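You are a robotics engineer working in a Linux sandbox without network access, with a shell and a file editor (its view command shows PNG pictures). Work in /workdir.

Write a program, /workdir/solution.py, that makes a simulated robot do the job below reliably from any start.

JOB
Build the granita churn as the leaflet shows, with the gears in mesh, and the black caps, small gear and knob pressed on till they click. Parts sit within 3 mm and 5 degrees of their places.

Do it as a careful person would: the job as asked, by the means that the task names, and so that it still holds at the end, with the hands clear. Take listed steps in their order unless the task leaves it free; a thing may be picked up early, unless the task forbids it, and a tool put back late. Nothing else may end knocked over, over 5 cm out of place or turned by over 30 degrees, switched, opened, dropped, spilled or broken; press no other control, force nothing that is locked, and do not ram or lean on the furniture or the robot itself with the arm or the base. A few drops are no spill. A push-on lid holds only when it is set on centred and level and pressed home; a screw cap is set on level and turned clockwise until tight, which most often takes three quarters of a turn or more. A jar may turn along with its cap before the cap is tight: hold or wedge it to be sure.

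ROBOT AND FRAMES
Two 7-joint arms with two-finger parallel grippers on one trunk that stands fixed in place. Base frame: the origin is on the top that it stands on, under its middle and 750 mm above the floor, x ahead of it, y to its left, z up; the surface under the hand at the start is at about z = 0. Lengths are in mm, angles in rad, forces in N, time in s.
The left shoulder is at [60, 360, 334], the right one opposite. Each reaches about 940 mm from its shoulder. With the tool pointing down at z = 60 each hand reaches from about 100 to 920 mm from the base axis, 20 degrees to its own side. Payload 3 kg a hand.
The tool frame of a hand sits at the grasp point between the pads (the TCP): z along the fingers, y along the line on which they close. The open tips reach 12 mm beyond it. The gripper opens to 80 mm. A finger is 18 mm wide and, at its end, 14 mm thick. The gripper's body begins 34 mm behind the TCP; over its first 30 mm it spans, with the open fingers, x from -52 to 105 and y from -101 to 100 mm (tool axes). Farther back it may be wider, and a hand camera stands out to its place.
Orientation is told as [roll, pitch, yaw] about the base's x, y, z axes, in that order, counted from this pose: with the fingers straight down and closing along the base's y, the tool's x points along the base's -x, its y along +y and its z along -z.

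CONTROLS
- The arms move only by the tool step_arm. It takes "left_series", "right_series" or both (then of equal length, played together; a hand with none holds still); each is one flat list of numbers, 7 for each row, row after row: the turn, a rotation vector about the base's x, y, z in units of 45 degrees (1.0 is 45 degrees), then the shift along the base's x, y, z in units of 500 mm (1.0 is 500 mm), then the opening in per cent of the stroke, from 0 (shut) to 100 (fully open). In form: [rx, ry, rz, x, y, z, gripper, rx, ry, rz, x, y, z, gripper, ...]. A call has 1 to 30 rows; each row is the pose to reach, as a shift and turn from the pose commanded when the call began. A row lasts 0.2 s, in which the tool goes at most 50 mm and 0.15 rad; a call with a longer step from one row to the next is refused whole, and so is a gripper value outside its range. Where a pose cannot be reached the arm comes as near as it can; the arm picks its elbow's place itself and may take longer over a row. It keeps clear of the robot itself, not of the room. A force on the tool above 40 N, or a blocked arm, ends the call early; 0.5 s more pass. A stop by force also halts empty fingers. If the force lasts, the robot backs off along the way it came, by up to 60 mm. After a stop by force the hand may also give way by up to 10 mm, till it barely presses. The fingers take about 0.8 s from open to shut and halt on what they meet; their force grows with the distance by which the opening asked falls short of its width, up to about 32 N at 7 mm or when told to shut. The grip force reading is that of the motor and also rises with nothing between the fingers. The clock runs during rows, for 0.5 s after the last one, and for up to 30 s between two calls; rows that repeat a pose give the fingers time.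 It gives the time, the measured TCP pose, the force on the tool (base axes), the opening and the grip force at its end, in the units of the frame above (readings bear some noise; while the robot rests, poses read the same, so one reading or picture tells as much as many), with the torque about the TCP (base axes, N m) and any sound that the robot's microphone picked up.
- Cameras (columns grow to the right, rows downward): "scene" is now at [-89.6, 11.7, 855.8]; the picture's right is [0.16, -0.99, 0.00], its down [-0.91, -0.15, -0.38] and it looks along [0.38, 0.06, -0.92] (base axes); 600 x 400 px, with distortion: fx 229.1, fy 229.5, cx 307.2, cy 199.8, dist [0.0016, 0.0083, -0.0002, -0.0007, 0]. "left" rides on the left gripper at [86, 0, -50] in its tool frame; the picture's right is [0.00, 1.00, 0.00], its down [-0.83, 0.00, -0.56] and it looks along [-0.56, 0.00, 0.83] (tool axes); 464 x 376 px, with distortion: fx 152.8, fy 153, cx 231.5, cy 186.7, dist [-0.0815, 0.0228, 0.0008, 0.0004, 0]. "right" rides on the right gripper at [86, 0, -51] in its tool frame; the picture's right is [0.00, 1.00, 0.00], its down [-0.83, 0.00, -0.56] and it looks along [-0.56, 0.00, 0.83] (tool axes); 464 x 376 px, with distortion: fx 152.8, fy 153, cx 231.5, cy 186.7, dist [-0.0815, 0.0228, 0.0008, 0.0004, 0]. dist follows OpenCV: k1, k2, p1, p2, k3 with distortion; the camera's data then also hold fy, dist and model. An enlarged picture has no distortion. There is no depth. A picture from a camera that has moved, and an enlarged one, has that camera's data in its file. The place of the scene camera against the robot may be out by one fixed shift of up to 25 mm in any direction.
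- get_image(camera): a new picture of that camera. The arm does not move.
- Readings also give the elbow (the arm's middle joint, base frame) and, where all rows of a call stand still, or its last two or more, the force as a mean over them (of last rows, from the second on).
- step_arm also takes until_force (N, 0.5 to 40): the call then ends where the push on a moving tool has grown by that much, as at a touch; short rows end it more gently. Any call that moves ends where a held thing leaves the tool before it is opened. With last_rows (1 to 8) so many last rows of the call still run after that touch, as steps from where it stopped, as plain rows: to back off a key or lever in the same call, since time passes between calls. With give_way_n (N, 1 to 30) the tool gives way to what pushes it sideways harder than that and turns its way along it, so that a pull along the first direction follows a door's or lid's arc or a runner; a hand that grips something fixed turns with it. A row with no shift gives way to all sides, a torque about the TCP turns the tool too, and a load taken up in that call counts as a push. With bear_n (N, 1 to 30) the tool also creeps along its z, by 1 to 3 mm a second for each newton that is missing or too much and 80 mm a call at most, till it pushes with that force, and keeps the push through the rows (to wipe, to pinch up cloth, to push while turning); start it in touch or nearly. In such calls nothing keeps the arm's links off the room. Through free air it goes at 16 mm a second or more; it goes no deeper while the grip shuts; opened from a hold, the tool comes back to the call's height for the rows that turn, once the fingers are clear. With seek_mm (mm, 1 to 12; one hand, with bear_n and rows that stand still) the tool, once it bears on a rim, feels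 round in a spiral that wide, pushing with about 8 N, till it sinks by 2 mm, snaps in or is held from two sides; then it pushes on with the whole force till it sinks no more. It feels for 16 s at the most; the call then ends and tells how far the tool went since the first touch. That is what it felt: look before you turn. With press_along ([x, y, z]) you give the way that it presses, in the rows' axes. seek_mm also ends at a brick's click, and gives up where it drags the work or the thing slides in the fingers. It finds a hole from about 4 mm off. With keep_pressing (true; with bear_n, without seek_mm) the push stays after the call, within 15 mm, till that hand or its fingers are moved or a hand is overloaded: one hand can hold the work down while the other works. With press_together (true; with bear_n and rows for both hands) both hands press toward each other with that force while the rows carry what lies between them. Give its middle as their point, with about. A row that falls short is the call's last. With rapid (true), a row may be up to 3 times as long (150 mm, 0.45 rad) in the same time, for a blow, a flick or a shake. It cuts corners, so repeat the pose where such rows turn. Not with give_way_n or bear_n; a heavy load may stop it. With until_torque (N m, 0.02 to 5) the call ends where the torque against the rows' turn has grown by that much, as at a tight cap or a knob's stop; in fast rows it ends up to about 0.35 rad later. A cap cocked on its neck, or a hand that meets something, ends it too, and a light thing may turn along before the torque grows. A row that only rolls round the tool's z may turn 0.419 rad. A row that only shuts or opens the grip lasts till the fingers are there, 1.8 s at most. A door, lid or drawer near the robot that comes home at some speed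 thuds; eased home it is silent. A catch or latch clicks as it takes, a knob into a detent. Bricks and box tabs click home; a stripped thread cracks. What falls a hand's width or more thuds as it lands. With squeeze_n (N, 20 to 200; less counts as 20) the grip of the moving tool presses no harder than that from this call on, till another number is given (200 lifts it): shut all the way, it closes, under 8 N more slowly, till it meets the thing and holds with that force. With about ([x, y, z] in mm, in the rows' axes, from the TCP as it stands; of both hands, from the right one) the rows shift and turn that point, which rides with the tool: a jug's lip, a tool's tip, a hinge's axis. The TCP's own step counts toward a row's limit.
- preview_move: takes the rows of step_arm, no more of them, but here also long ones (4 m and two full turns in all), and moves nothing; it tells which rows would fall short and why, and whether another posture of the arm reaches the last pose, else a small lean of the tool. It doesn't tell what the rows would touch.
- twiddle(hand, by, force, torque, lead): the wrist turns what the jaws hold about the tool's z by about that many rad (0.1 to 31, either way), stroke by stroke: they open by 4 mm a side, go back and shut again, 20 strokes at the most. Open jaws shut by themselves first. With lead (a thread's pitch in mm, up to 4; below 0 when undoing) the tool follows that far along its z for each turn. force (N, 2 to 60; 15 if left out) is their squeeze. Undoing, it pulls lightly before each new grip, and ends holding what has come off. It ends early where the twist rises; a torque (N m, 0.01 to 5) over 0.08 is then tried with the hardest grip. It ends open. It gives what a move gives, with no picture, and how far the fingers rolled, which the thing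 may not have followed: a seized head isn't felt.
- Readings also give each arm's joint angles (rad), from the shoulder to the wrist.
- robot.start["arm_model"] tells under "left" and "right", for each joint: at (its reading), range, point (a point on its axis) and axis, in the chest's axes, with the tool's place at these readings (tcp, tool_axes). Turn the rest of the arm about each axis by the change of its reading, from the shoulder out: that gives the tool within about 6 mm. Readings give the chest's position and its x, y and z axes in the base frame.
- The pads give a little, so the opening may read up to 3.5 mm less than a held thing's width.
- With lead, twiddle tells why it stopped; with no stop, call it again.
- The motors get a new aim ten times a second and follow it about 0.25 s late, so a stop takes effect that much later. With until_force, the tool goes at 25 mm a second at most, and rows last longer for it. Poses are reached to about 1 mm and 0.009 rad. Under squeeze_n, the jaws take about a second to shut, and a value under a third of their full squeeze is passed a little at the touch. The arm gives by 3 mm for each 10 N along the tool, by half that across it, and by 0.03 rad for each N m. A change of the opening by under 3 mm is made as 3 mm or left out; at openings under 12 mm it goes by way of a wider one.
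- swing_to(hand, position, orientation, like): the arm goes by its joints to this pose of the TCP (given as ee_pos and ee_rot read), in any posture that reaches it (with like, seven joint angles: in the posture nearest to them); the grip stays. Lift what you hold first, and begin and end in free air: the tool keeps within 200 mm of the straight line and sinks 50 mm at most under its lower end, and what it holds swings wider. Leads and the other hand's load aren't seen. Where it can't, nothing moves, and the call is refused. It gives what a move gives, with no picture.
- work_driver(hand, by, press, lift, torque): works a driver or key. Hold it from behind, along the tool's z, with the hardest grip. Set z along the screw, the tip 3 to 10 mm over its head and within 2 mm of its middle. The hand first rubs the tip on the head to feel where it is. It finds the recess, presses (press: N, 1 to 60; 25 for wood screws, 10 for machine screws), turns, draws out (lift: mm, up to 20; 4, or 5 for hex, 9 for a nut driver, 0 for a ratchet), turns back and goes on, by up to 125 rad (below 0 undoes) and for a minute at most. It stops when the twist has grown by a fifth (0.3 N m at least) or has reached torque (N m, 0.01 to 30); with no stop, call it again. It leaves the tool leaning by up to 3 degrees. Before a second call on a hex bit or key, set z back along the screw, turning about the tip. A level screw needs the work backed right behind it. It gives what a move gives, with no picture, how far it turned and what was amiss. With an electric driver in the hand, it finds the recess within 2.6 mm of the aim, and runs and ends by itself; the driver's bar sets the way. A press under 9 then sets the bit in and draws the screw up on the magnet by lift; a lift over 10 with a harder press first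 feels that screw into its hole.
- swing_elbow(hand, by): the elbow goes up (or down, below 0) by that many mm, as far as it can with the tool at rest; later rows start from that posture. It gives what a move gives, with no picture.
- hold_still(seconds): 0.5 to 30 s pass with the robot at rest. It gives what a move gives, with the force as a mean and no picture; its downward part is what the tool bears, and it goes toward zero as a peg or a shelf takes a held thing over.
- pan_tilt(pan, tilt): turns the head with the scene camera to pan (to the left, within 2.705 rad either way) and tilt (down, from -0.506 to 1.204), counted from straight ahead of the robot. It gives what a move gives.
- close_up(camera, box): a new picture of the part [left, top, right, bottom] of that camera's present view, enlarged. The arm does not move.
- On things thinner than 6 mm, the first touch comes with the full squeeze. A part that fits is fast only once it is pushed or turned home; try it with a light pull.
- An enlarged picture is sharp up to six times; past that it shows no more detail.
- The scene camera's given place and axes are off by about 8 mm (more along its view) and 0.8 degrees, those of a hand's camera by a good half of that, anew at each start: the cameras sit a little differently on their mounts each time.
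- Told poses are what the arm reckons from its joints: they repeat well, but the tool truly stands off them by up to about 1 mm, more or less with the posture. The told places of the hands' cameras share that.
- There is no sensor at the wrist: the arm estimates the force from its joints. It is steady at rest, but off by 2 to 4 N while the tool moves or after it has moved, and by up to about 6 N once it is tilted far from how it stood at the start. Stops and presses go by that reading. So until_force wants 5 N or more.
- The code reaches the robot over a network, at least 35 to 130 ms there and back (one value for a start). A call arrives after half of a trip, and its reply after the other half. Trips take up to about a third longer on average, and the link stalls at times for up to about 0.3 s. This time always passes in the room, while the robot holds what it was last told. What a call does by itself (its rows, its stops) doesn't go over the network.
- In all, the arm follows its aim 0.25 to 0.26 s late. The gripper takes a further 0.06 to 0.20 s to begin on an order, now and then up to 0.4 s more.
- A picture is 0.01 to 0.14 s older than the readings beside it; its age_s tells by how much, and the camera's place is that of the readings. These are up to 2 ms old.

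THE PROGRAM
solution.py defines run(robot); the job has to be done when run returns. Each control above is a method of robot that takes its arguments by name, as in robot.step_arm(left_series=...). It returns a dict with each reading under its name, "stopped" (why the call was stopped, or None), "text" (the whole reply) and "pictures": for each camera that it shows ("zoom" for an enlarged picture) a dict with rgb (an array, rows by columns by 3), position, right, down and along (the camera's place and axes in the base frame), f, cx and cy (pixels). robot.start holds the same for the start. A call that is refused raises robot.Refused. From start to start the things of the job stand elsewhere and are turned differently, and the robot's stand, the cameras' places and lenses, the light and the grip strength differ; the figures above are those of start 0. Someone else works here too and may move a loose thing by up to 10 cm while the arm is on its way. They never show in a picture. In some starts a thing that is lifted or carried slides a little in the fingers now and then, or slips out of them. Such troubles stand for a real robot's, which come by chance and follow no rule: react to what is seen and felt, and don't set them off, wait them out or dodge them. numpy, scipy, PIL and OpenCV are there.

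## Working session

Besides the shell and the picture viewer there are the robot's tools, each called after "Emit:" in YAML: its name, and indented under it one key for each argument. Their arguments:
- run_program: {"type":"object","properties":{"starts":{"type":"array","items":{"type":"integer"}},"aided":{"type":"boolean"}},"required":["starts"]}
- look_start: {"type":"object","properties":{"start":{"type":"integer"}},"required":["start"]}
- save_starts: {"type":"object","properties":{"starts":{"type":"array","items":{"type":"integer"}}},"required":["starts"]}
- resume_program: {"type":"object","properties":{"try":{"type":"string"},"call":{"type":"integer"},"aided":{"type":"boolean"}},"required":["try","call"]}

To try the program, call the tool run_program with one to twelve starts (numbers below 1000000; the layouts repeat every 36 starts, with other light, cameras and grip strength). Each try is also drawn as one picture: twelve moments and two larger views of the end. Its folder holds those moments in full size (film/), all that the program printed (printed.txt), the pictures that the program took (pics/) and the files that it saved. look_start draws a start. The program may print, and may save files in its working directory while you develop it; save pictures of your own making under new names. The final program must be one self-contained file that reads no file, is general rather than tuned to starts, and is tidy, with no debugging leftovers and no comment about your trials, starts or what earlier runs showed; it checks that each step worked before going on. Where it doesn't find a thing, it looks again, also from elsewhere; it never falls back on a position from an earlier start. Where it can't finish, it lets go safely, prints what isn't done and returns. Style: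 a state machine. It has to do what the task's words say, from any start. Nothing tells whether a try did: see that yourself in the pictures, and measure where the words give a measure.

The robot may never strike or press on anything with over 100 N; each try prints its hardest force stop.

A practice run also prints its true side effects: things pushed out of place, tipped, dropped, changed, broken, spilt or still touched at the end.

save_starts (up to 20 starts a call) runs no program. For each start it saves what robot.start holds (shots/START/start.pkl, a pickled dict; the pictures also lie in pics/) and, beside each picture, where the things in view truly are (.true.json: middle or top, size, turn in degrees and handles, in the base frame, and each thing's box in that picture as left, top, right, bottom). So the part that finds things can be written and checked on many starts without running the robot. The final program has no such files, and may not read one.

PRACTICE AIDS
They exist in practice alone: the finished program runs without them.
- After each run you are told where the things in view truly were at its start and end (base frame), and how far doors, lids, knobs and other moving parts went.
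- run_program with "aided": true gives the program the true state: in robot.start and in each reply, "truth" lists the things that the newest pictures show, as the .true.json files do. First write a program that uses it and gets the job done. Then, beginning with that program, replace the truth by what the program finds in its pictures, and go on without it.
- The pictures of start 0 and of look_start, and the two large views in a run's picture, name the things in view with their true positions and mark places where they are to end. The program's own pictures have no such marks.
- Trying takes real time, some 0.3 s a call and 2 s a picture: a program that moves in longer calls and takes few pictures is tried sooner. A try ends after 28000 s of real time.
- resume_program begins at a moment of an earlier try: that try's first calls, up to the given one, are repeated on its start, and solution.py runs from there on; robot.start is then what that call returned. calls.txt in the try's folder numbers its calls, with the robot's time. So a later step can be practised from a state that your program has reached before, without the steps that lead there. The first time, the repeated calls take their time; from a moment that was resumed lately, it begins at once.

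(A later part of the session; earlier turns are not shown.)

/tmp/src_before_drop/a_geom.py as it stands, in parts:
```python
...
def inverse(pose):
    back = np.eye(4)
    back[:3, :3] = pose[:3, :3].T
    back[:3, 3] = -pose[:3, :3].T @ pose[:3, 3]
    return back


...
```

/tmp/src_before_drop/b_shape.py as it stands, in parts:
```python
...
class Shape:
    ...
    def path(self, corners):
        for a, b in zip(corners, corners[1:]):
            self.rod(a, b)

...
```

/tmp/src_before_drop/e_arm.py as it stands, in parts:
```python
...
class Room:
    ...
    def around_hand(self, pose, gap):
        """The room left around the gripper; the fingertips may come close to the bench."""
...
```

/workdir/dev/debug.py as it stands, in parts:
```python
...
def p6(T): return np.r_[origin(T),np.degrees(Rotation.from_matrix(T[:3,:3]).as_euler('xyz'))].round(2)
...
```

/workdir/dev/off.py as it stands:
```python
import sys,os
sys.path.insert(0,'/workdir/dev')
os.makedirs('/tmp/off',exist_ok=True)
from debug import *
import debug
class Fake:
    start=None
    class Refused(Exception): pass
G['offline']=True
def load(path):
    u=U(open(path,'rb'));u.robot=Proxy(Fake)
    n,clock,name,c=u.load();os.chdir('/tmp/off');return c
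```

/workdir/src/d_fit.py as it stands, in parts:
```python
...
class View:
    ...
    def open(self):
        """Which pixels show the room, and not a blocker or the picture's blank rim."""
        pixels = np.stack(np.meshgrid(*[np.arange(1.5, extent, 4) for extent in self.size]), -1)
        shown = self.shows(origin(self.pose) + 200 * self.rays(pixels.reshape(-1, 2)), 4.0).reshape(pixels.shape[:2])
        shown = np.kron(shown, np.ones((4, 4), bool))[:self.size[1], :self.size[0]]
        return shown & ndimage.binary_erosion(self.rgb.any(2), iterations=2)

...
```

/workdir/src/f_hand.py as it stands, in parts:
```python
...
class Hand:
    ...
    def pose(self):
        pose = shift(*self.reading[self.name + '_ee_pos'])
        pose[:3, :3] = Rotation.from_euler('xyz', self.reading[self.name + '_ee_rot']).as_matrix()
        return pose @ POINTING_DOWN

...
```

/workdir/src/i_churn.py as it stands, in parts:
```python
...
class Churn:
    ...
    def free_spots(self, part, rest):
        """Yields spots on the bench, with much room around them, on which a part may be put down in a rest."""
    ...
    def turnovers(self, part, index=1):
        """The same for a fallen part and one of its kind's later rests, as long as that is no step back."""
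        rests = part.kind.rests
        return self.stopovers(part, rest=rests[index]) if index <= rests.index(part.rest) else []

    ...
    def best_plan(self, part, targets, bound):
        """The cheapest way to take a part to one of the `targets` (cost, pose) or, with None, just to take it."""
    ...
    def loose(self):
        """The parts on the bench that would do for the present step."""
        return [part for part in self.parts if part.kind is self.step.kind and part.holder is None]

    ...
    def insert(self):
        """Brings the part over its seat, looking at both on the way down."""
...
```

```bash
cd /workdir; cat src/a_geom.py src/c_parts.py; cat /tmp/f0.txt | cut -c1-250
```

```text
"""Builds the granita churn of the leaflet with a two-armed robot.

The program is a state machine (class Churn, at the end of the file). It rests on
  - shapes of the parts and of the hand, which serve both for seeing and for keeping clear,
  - an edge fitter that finds a shape's pose in calibrated pictures,
  - a survey that maps the bench and proposes where each part lies,
  - an arm model that chooses postures and ways between them.
Lengths are in mm, angles in rad; a pose is a 4 x 4 matrix.
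"""
import collections
import functools
import itertools

import cv2
import numpy as np
from scipy import ndimage
from scipy.sparse.csgraph import dijkstra
from scipy.spatial import ConvexHull, cKDTree
from scipy.spatial.transform import Rotation

# ---------------------------------------------------------------- poses

PI = np.pi
X, Y, Z = np.eye(3)
POINTING_DOWN = np.diag([-1.0, 1.0, -1.0, 1.0])


def shift(x=0.0, y=0.0, z=0.0):
    pose = np.eye(4)
    pose[:3, 3] = x, y, z
    return pose


def turn(rotvec):
    pose = np.eye(4)
    pose[:3, :3] = cv2.Rodrigues(np.asarray(rotvec, float))[0]
    return pose


def standing(x, y, z=0.0, yaw=0.0):
    return shift(x, y, z) @ turn(Z * yaw)


def inverse(pose):
    back = np.eye(4)
    back[:3, :3] = pose[:3, :3].T
    back[:3, 3] = -pose[:3, :3].T @ pose[:3, 3]
    return back


def carry(pose, points):
    return np.asarray(points, float) @ pose[:3, :3].T + pose[:3, 3]


def tool_at(x, y, z, heading=0.0, lean=0.0):
    """A tool pose; the camera looks along `heading`, and a positive `lean` lifts the camera's side."""
    return standing(x, y, z, heading) @ turn(Y * lean) @ POINTING_DOWN


def origin(pose):
    return pose[:3, 3].copy()


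def yaw_of(pose):
    return np.arctan2(pose[1, 0], pose[0, 0])


def tilt_of(pose):
    return np.arccos(np.clip(pose[2, 2], -1, 1))


def wrap(angle, period=2 * PI):
    return (angle + period / 2) % period - period / 2


def norm(vectors):
    return np.linalg.norm(vectors, axis=-1)


def unit(vectors):
    return vectors / np.maximum(norm(vectors), 1e-9)[..., None]


def rotvec_between(start, end):
    """The turn, about the base's axes, that takes one pose's axes to the other's."""
    return Rotation.from_matrix(end[:3, :3] @ start[:3, :3].T).as_rotvec()


def nudged(pose, step):
    """The pose shifted by step[:3] and turned by step[3:], both in its own axes."""
    return pose @ shift(*step[:3]) @ turn(step[3:])


def raised(pose, height):
    return shift(z=height) @ pose


def circle(count, phase=0.0):
    angles = phase + np.arange(count) * 2 * PI / count
    return np.stack([np.cos(angles), np.sin(angles), np.zeros(count)], 1)


# ---------------------------------------------------------------- the kit and the hand
# Each part's frame has its origin in the middle of its foot, with z up as it is built in.

ANY = (-999, 999)
# Hue (degrees), saturation and lightness are counted against the bench's wood (see View.colours);
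# `tint` is the way in which the tones change at an edge, from whatever lies around to this paint.
Paint = collections.namedtuple('Paint', 'hue saturation lightness tint')
TEAL = Paint((197, 222), (0.25, 9), ANY, (0, -1, -0.2))
BLUE = Paint((222, 255), (0.45, 9), ANY, (0, -0.5, -1))
YELLOW = Paint((72, 95), (0.85, 9), ANY, (0.3, 0, 1))
ORANGE = Paint((42, 71), (0.85, 9), ANY, (0, 1, 0.3))
RED = Paint((5, 42), (0.55, 9), ANY, (0, 1, 0))
BLACK = Paint(ANY, (-1, 0.42), (-9, -0.4), (-1, 0, 0))
WHITE = Paint(ANY, (-1, 0.22), (-0.1, 9), None)
GREY = Paint(ANY, (-1, 0.3), ANY, None)
WOOD = Paint((50, 78), (0.38, 0.76), ANY, None)

QUARTERS = [turn(Z * k * PI / 2) for k in range(4)]

POST_X, AXLE_X, CRANK_RADIUS, BORE = 85.0, 36.9, 15.8, 4.4
FLOOR_Z, SLOT_Y, BRIDGE_Z, BRIDGE_THICKNESS, GEAR_THICKNESS = 12.0, 56.2, 140.5, 9.0, 12.0
CRANK_TO_TOOTH = np.radians(1.8)
FOOT_RADIUS = 100.0


def stand_shape():
    """The posts lie along x; the yellow badge faces -y."""
    shape = Shape(TEAL)
    for pose in QUARTERS:
        for rim in ([(74, -68, 85), (74, 68, 85)], [(66.9, -67, 85), (66.9, 67, 85)]):
            shape.path(carry(pose, rim))
        shape.rod(*carry(pose, [(70, 70, 2), (70, 70, 83)]), 4.0)
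        shape.block((66.9, -72, 0), (74, 72, 85), pose)
    shape.block((-67, -67, 0), (67, 67, FLOOR_Z))
    for side in (1, -1):
        shape.rounded_block((side * 72, -11.7, 46), (side * 95.3, 11.7, 83.4), 2.0)
    shape.bare()
    for pose in QUARTERS:
        shape.block((34, 34, 0), (66.9, 66.9, 84), pose)
    for side in (1, -1):
        shape.turned([(6.5, 84), (6.5, BRIDGE_Z), (4, BRIDGE_Z), (4, 161), (2.8, 163)], side * POST_X, plain=(0, 3))
    return shape


def pack_shape():
    shape = Shape(BLUE)
    shape.rounded_block((-33.05, -10.05, 0), (33.05, 10.05, 94.1), 3.0)
    return shape


def striped_pack_shape():
    """The stripes are not quite in the middle, which tells a fallen pack's top from its foot."""
    shape = pack_shape()
    for y, z, half in itertools.product((10.1, -10.1), (23.7, 37.8, 52, 66.1), (2.1, -2.1)):
        shape.rod((-24, y, z + half), (24, y, z + half))
    return shape


def can_shape():
    shape = Shape(GREY)
    for z, radius in ((0, 42), (105, 42), (105, 39.9)):
        shape.ring((0, 0, z), radius)
    shape.rod((0, 0, 0), (0, 0, 105), 42)
    shape.cone(0, 0, 42, 0, 42, 3)
    for angle in np.arange(18) * PI / 9:
        shape.block((39.9, -7.2, 0), (41.3, 7.2, 105), turn(Z * angle))
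    return shape


def paddle_shape():
    shape = Shape(GREY)
    shape.turned([(5, 77.7), (5, 134.6), (4, 134.6), (4, 147.2), (2.8, 149)], plain=(0, 3))
    shape.cone(0, 0, 5, 0, 5, 77.7)
    for pose in QUARTERS:
        shape.block((0, -1.5, 0), (37.3, 1.5, 77.7), pose)
        for y in (1.5, -1.5):
            shape.path(carry(pose, [(6, y, 77.7), (37.3, y, 77.7), (37.3, y, 4)]))
            shape.path(carry(pose, [(6, y, 0), (34, y, 0)]))
    return shape


def lid_shape():
    shape = Shape(WHITE)
    shape.turned([(44, 7), (44, 10.3), (14, 10.3), (14, 27)])
    shape.ring((0, 0, 27), 5.6)
    shape.ring((0, 0, 0), 37)
    shape.cone(0, 0, 37, 0, 39.3, 7)
    return shape


def bridge_shape():
    """The axle of the large gear stands on +x."""
    shape, top = Shape(TEAL), BRIDGE_THICKNESS
    shape.rounded_block((-99.2, -15.05, 0), (99.2, 15.05, top - 0.2), 0.0)
    shape.bare()
    for x, radius in ((0, 5.8), (POST_X, 4.5), (-POST_X, 4.5)):
        shape.ring((x, 0, top - 0.2), radius)
    shape.turned([(8.05, top - 0.2), (8.05, top + 0.9), (4, top + 0.9), (4, 23.5), (2.8, 25.3)], AXLE_X, plain=(0, 3))
    return shape


def cap_shape():
    shape = Shape(BLACK)
    shape.turned([(10, 0), (10, 16), (8, 18)])
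    shape.ring((0, 0, 0), BORE)
    return shape


def add_teeth(shape, count, root, tip, half, phase=0.0):
    for angle in phase + np.arange(count) * 2 * PI / count:
        pose, top = turn(Z * angle), GEAR_THICKNESS - 0.9
        shape.path(carry(pose, [(tip, 0, 0.9), (tip, 0, top)]))
        for side in (1, -1):
            shape.path(carry(pose, [(root + 0.5, side * half, top), (tip, side * 0.3, top)]))
        flank = [(root - 1, half), (root + 0.5, half), (tip, 0.3)]
        shape.hull(carry(pose, [(x, side * y, z) for x, y in flank for side in (1, -1) for z in (0.9, top)]))


def small_gear_shape():
    """A tooth points along x."""
    shape = Shape(ORANGE)
    shape.turned([(9.65, 0), (9.65, GEAR_THICKNESS)], plain=(0, 1))
    shape.turned([(8.5, GEAR_THICKNESS), (8.5, 20.5), (7, 22)], plain=(0,))
    shape.ring((0, 0, 0), BORE)
    add_teeth(shape, 12, 9.65, 13.7, 1.4)
    return shape


def large_gear_shape():
    """The crank pin stands on +x."""
    shape = Shape(YELLOW)
    shape.turned([(21.65, 0), (21.65, GEAR_THICKNESS)], plain=(0,))
    shape.ring((0, 0, GEAR_THICKNESS), BORE)
    add_teeth(shape, 24, 21.65, 25.7, 1.1, CRANK_TO_TOOTH)
    shape.bare()
    shape.turned([(3, GEAR_THICKNESS), (3, 24), (2, 25.6)], CRANK_RADIUS, plain=(1,))
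    return shape


def knob_shape():
    """The bore is in the narrow end, at the origin."""
    shape = Shape(RED)
    shape.turned([(8.5, 0), (8.4, 14.5), (9.5, 28.5), (6.2, 33)], plain=(1, 2))
    return shape


def trunk_shape(shoulders):
    """The camera's mast and the arms' feet, which overhang the bench."""
    shape = Shape()
    shape.turned([(45, 0), (45, 85)])
    shape.rounded_block((-92, -27, 83), (74, 27, 107), 0.0)
    shape.rod((0, 0, 105), (-140, 0, 800), 16)
    for x, y, _ in shoulders:
        shape.turned([(73, 0), (70, 33), (FOOT_RADIUS, 33), (FOOT_RADIUS, 260)], x, y)
        shape.rounded_block((x - 150, y - 92, 0), (x - 12, y + 92, 25), 0.0)
        shape.rounded_block((x - 140, y - 72, 25), (x - 20, y + 72, 80), 0.0)
    return shape


@functools.cache
def hand_shape(gap):
    """The gripper with its camera, in the tool's frame."""
    shape = Shape()
    for side in (1, -1):
        for sections in ([(9, 0, 14.5, 11.7), (9.5, 0, 17, -7)],
                         [(9.5, 8, 17, -7), (10.5, 10, 26, -25), (10.5, 10, 26.5, -36)]):
            shape.hull([(x, side * (gap / 2 + y), z) for half, inner, outer, z in sections
                        for x in (half, -half) for y in (inner, outer)])
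    body = [(14, 92, -34.5), (19, 101, -50), (20, 104, -101), (32, 35, -101)]
    shape.hull([(a * x, b * y, z) for x, y, z in body for a in (1, -1) for b in (1, -1)])
    shape.block((-52, -17, -88), (-20, 17, -44))
    for half, section in ((16, [(92, -47), (109, -72), (90, -86), (73, -61)]),
                          (12, [(25, -102), (25, -88), (82, -66), (85, -80)])):
        shape.hull([(x, y, z) for x, z in section for y in (half, -half)])
    shape.cone(0, 0, 48, -240, 46, -101)
    return shape


@functools.cache
def hand_corners(gap):
    """The points of the gripper that can come nearest to the bench."""
    corners = [(x, side * (gap / 2 + y), 11.7) for x in (9, -9) for y in (0, 14.5) for side in (1, -1)]
    corners += [(x, y, z) for x, half, z in ((14, 92, -34.5), (-14, 92, -34.5), (19, 101, -50), (-19, 101, -50),
                                             (-52, 17, -44), (-52, 17, -88), (92, 16, -47), (109, 16, -72))
                for y in (half, -half)]
    return np.vstack([corners, circle(12) * 47 - Z * 101])

0 70s 
   FELL pack r2 [150 220 100] | p>b2 r c7.8 g6.7 w20 l23/23 6s | p>b0 r c3.9 g0.0 w20 l45/45 4s | p l c4.1 g1.2 w66 l23/23 1s | 
   FELL can r1 [ 445  184 -133] | TUG stand [-21. -36.] by pack l g0.0 c3.9 4s | can>b0 l c5.5 g0.3 w4 l36/54 2s | can l c4.4 g3.5 w4 l23/23 3s | 
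   FELL paddle r1 [ 534 -175   -9] | TRIM paddle 16s | TRIM paddle 16s | TRIM paddle 15s
1 212s 
   FELL pack r2 [158 131 -37] | p>b0 r c3.7 g0.8 w20 l36/54 2s | 
   FELL can r1 [ 366  196 -169] | can>b0 r c4.7 g0.0 w4 l45/45 5s | can r c4.1 g2.5 w4 l0/0 2s | 
   FELL paddle r1 [ 415 -285  -93] | paddle r c4.5 g0.3 w10 l54/36 1s | bridge>b0 l c8.7 g6.8 w8 l34/34 4s | 
   FELL cap r2 [ 394 -365  -14] | cap>b2 l c0.9 g0.3 w19 l36/36 5s | cap>b2 l c0.7 g0.3 w19 l36/36 6s | cap>b2 l c0.6 g0.3 w19 l36/36 6s | cap>b2 l c0.7 g0.3 w19 l36/36 6s | cap>b2 l c0.6 g0.3 w19 l36/36 6s | cap>b2 l c0.7 g0.3 w19 l36/36 6s | cap>b2
2 55s p r c4.1 g0.7 w66 l11/11 1s | 
   FELL pack r1 [636 190  55] | p>b1 r c9.4 g5.5 w66 l0/0 6s | p>b0 r c6.5 g0.0 w66 l45/45 4s | 
   FELL can r1 [342 138 108] | TRIM can 14s | TRIM can 14s | TRIM can 15s
3 3s 
   FELL pack r1 [ 118  198 -138] | TRIM pack 0s | TRIM pack 0s | TRIM pack 0s
4 43s 
   FELL pack r2 [ 83 133  17] | p>b0 r c3.2 g0.3 w20 l36/54 6s | p r c4.3 g1.2 w66 l23/23 1s | 
   FELL can r1 [392 197  40] | TRIM can 11s | TRIM can 11s | TRIM can 11s
5 51s p r c4.1 g0.6 w20 l11/11 3s | 
   FELL pack r1 [209 227 -81] | p>b1 r c8.2 g6.5 w66 l23/23 13s | p>b1 r c2.1 g0.3 w66 l36/36 2s | p>b0 r c4.1 g0.0 w66 l45/45 2s | 
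   FELL can r1 [489 310  74] | TRIM can 10s | TRIM can 10s | TRIM can 10s
7 35s 
   FELL pack r1 [363 156 -84] | p>b1 l c8.7 g5.5 w66 l0/0 4s | p>b0 l c3.1 g0.3 w66 l36/54 1s | 
   FELL can r1 [ 343  -46 -105] | TRIM can 8s | TRIM can 8s | TRIM can 8s
8 3s 
   FELL pack r1 [ 136  292 -128] | TRIM pack 0s | TRIM pack 0s | TRIM pack 0s
9 9s 
   FELL pack r2 [142 -30 -82] | p>b0 l c5.7 g0.8 w20 l36/54 4s | p l c4.3 g1.2 w66 l23/23 1s | 
   FELL can r1 [636 335  -7] | TRIM can 0s | TRIM can 0s | TRIM can 0s
```

```bash
cd /workdir; for r in runs/03[0-9]* runs/04*; do [ -f $r/log.txt ] || continue; python3 - "$r" <<'E'
import sys,re
r=sys.argv[1];L=open(r+'/log.txt').read().splitlines()[:6000]
st='';out=[]
for i,l in enumerate(L):
    if 'STATE' in l: st=' '.join(l.split()[2:-2])
    if 'lost its load' in l: out.append(st)
print(r[5:],len(L),out)
E
done
```

```text
030_start2 23 []
032_start2 685 []
033_start2 76 []
034_start39 54 []
034_start41 47 []
034_start42 50 []
034_start44 57 []
034_start45 54 []
034_start46 52 []
034_start47 55 []
034_start51 55 []
034_start56 55 []
034_start58 55 []
034_start65 54 []
034_start67 42 []
035_start41 58 []
035_start42 51 []
035_start51 56 []
035_start65 55 []
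035_start67 51 []
035_start69 56 []
035_start70 55 []
036_start40 1047 ['carry 12 knob']
036_start43 775 []
036_start48 740 []
036_start49 762 []
036_start50 797 []
036_start52 862 []
036_start75 613 ['carry 4 can']
037_start75 887 []
037_start77 936 ['carry 6 lid']
037_start78 6000 []
037_start80 862 []
037_start81 891 []
037_start82 478 []
037_start83 833 []
038_start82 54 []
039_start72 862 ['lower 7 bridge']
039_start73 879 []
039_start74 850 []
039_start89 853 []
039_start90 849 []
039_start91 1152 []
039_start93 1020 []
040_start103 597 []
040_start105 933 []
040_start106 883 []
040_start78 1099 []
040_start82 994 ['lower 0 chiller pack', 'carry 2 chiller pack']
040_start91 1005 []
040_start93 880 []
042_start133 246 []
042_start36 248 []
042_start37 254 []
042_start38 333 []
042_start53 293 []
042_start54 299 []
043_start101 488 []
043_start139 782 ['carry 9 cap']
043_start63 899 []
043_start64 820 []
043_start66 1117 []
043_start68 920 []
043_start71 999 []
044_start101 1033 ['carry 8 cap']
044_start123 880 ['carry 2 chiller pack', 'carry 3 chiller pack', 'carry 7 bridge']
044_start130 485 ['carry 1 chiller pack', 'carry 3 chiller pack']
044_start139 1077 []
044_start66 1096 ['carry 2 chiller pack', 'carry 12 knob', 'set_down 12 knob']
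044_start94 827 []
```

```bash
cd /workdir/dev; timeout 500 python3 why2.py f0_2 f0_4 f0_5 f0_7 f0_9 f0_0 f0_3 f0_8 2>&1 | cut -c1-420
```

```text
f0_2 can [342. 138. 108.] fits 0 best -28.2 [290. 170.  45.   0.  36. 108.]
f0_4 can [392. 197.  40.] fits 0 best -2.5 [453. 196.  45.   0.  54.  40.]
f0_5 can [489. 310.  74.] fits 2 best 5.2 [ 541.  344.   45.    0.  -36. -106.]
f0_7 can [ 343.  -46. -105.] fits 0 best -21.1 [292. -81.  45.  -0. -45.  75.]
f0_9 can [636. 335.  -7.] fits 0 best -39.2 [678. 289.  45.  -0.  36.  -7.]
f0_0 paddle [ 534. -175.   -9.] fits 0 best -1.3 [ 553. -178.   29.    0.   23.  171.]
f0_3 chiller pack [ 118.  198. -138.] fits 2 best 4.4 [  85.  169.   16.    0.   45. -138.]
f0_8 chiller pack [ 136.  292. -128.] fits 0 best -20.4 [ 109.  258.   16.    0.   54. -128.]
```

```bash
cd /workdir/dev; cat plan.py; cat > /tmp/t1.py <<'E'
import sys;sys.path.insert(0,'/workdir/dev')
from off import *
c=load('/workdir/dev/hard/f0_1.pkl')
p=c.loose()[0];print(p.kind.name,p.kind.rests.index(p.rest),p6(p.spot))
t=c.turnovers(p);print(len(t))
room=c.room(c.hands[0],without=p)
for g in p.rest.grasps:
    hold=inverse(p.rest.pose)@g.pose
    print(g.cost,p6(g.pose@POINTING_DOWN),[round(room.around_hand(q@hold,28),1) for _,q in t[:3]],p6(t[0][1]@hold@POINTING_DOWN) if t else '')
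r=p.kind.rests[1]
for s in itertools.islice(c.free_spots(p,r),3):
    p.lay(r,s);pl=c.best_plan(p,None,5);print(p6(s),pl and pl.cost)
E
python3 /tmp/t1.py
```

```text
"""Offline: plan the whole job from a survey checkpoint."""
from off import *
def whole(path,verbose=False,fell=None):
    c=load(path);c.leads,c.decoys,c.traces=[],[],[];c.close_views=[];c.trunk=TRUNK;out=[];t0=time.process_time();q={h.name:c.parks[h.name] for h in c.hands};n=0
    while len(c.built)<13 and n<24+20*bool(fell):
        n+=1;t=time.process_time()
        if fell: fell(c,out)
        try: r=c.choose()
        except Trouble as e: out.append(f'FAIL {e}');break
        if r==c.make_room:
            try:
                if c.make_room()==c.trim_margins: c.trim_margins()
            except Trouble as e:
                out.append(f'TRIM {c.step.kind.name} {time.process_time()-t:.0f}s')
                if c.setbacks>=12: break
                continue
            pl=c.plan;way=origin(pl.bring.poses[2])-origin(pl.fetch.poses[2]);th=c.part.holder or c.part;th.local=shift(*way)@th.spot@turn(Z*pl.grasp.skew*(th is c.part))@th.rest.pose
            out.append(f'TUG {th.kind.name} {way.round()[:2]} by {c.part.kind.name} {c.hand.name[0]} g{pl.grasp.cost:.1f} c{pl.cost:.1f} {time.process_time()-t:.0f}s');continue
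        if r!=c.approach: out.append('MISSING '+c.step.kind.name);break
        pl=c.plan;h=pl.hand;part=pl.part;room=c.room(h);flag=''
        if not next(room.routes(h.arm,q[h.name],pl.fetch.posture,np.zeros((0,4))),None): flag+=' NOROUTE1'
        hold=inverse(pl.bring.poses[2])@pl.target;load_=as_balls(thinned(carry(hold,part.shape.skin),20),12.)
        if not next(c.room(h,without=part).routes(h.arm,pl.fetch.posture,pl.bring.posture,load_),None): flag+=' NOROUTE2'
        if flag: c.barred.append((h.name,(pl.fetch if '1' in flag else pl.bring).poses[-1]))
        else:
            q={k:c.parks[k] for k in q};q[h.name]=pl.bring.posture
            if on_bench(part.kind,pl.target): rest=min(part.kind.rests,key=lambda e:norm(e.pose[2,:3]-pl.target[2,:3]));part.lay(rest,pl.target@inverse(rest.pose))
            else: part.attach(c.stand,pl.target);c.built.append(part);c.barred=[]
        t=time.process_time()-t;lean=np.degrees(np.arccos(-pl.fetch.poses[2][2,2].clip(-1,1)));lean2=np.degrees(np.arccos(-pl.bring.poses[2][2,2].clip(-1,1)))
        if verbose or flag or part.rest is not part.kind.rests[0] or on_bench(part.kind,pl.target) or pl.cost>4 or part.kind is KNOB or t>10:
            out.append(f"{part.kind.name[:9]}{'>b'+str(part.kind.rests.index(part.rest)) if on_bench(part.kind,pl.target) else ''} {h.name[0]} c{pl.cost:.1f} g{pl.grasp.cost:.1f} w{pl.grasp.width:.0f}{f' skew{pl.grasp.skew}' if pl.grasp.skew else ''} l{lean:.0f}/{lean2:.0f} {t:.0f}s{flag}")
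    return c,out,time.process_time()-t0
if __name__=='__main__':
    for d in sys.argv[1:]:
        f=glob.glob(f'/workdir/dev/lay/{d}.pkl') or sorted(glob.glob(f'/workdir/runs/{d}/ck/*choose*')) or glob.glob(f'/workdir/dev/hard/{d[1:]}.pkl');d=d.lstrip('@')
        if not f: print(d,'no checkpoint');continue
        c,out,t=whole(f[0])
        if len(c.built)<13:
            c.failed=None
            with open(f'/workdir/dev/hard/{d}.pkl','wb') as o: P(o).dump((0,0,'choose',c))
        print(d,f'{t:.0f}s',' | '.join(out),flush=True)
cap 2 [ 360. -180.    0.    0.    0.  -45.]
6
0.0 [10.  0. 20.  0. 45.  0.] [np.float64(-18.7), np.float64(-23.3), np.float64(-13.3)] [ 249.53  145.5    20.      0.    -45.   -150.  ]
0.3 [10.    0.   20.    0.   35.52  0.  ] [np.float64(-27.6), np.float64(-27.6), np.float64(-27.6)] [ 249.53  145.5    20.      0.    -54.48 -150.  ]
0.3 [10.    0.   20.    0.   54.43  0.  ] [np.float64(-13.7), np.float64(-21.2), np.float64(-13.3)] [ 249.53  145.5    20.      0.    -35.57 -150.  ]
0.3 [ 10.   0.  20.   0. -45. 180.] [np.float64(-18.7), np.float64(-23.3), np.float64(-13.3)] [249.53 145.5   20.    -0.    45.    30.  ]
0.5 [ 10.     0.    20.     0.   -35.52 180.  ] [np.float64(-18.1), np.float64(-24.3), np.float64(-12.5)] [249.53 145.5   20.    -0.    54.48  30.  ]
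5.5 [ 0.   0.  13.9  0.   0.   0. ] [np.float64(-99.0), np.float64(-99.0), np.float64(-99.0)] [ 244.24  142.45   10.   -150.    -90.      0.  ]
6.0 [ 0.72  0.   15.45  0.   11.46  0.  ] [-1.0, -1.0, -1.0] [ 245.59  143.23   10.72    0.    -78.54 -150.  ]
6.1 [ -0.72   0.    15.45   0.   -11.46   0.  ] [np.float64(-111.8), np.float64(-111.8), np.float64(-111.8)] [ 245.59  143.23    9.28 -180.    -78.54   30.  ]
6.5 [ 1.38  0.   16.48  0.   22.92  0.  ] [-1.0, -1.0, -1.0] [ 246.48  143.74   11.38    0.    -67.08 -150.  ]
6.7 [ -1.38   0.    16.48   0.   -22.92   0.  ] [np.float64(-119.8), np.float64(-119.8), np.float64(-119.8)] [246.48 143.74   8.62 180.   -67.08  30.  ]
[ 240.  140.    0.    0.    0. -150.] 3.074492898324909
[ 240.  140.    0.    0.    0. -120.] None
[240. 140.   0.   0.   0. -90.] None<sys>:0: UserWarning: Gimbal lock detected. Setting third angle to zero since it is not possible to uniquely determine all angles.
```

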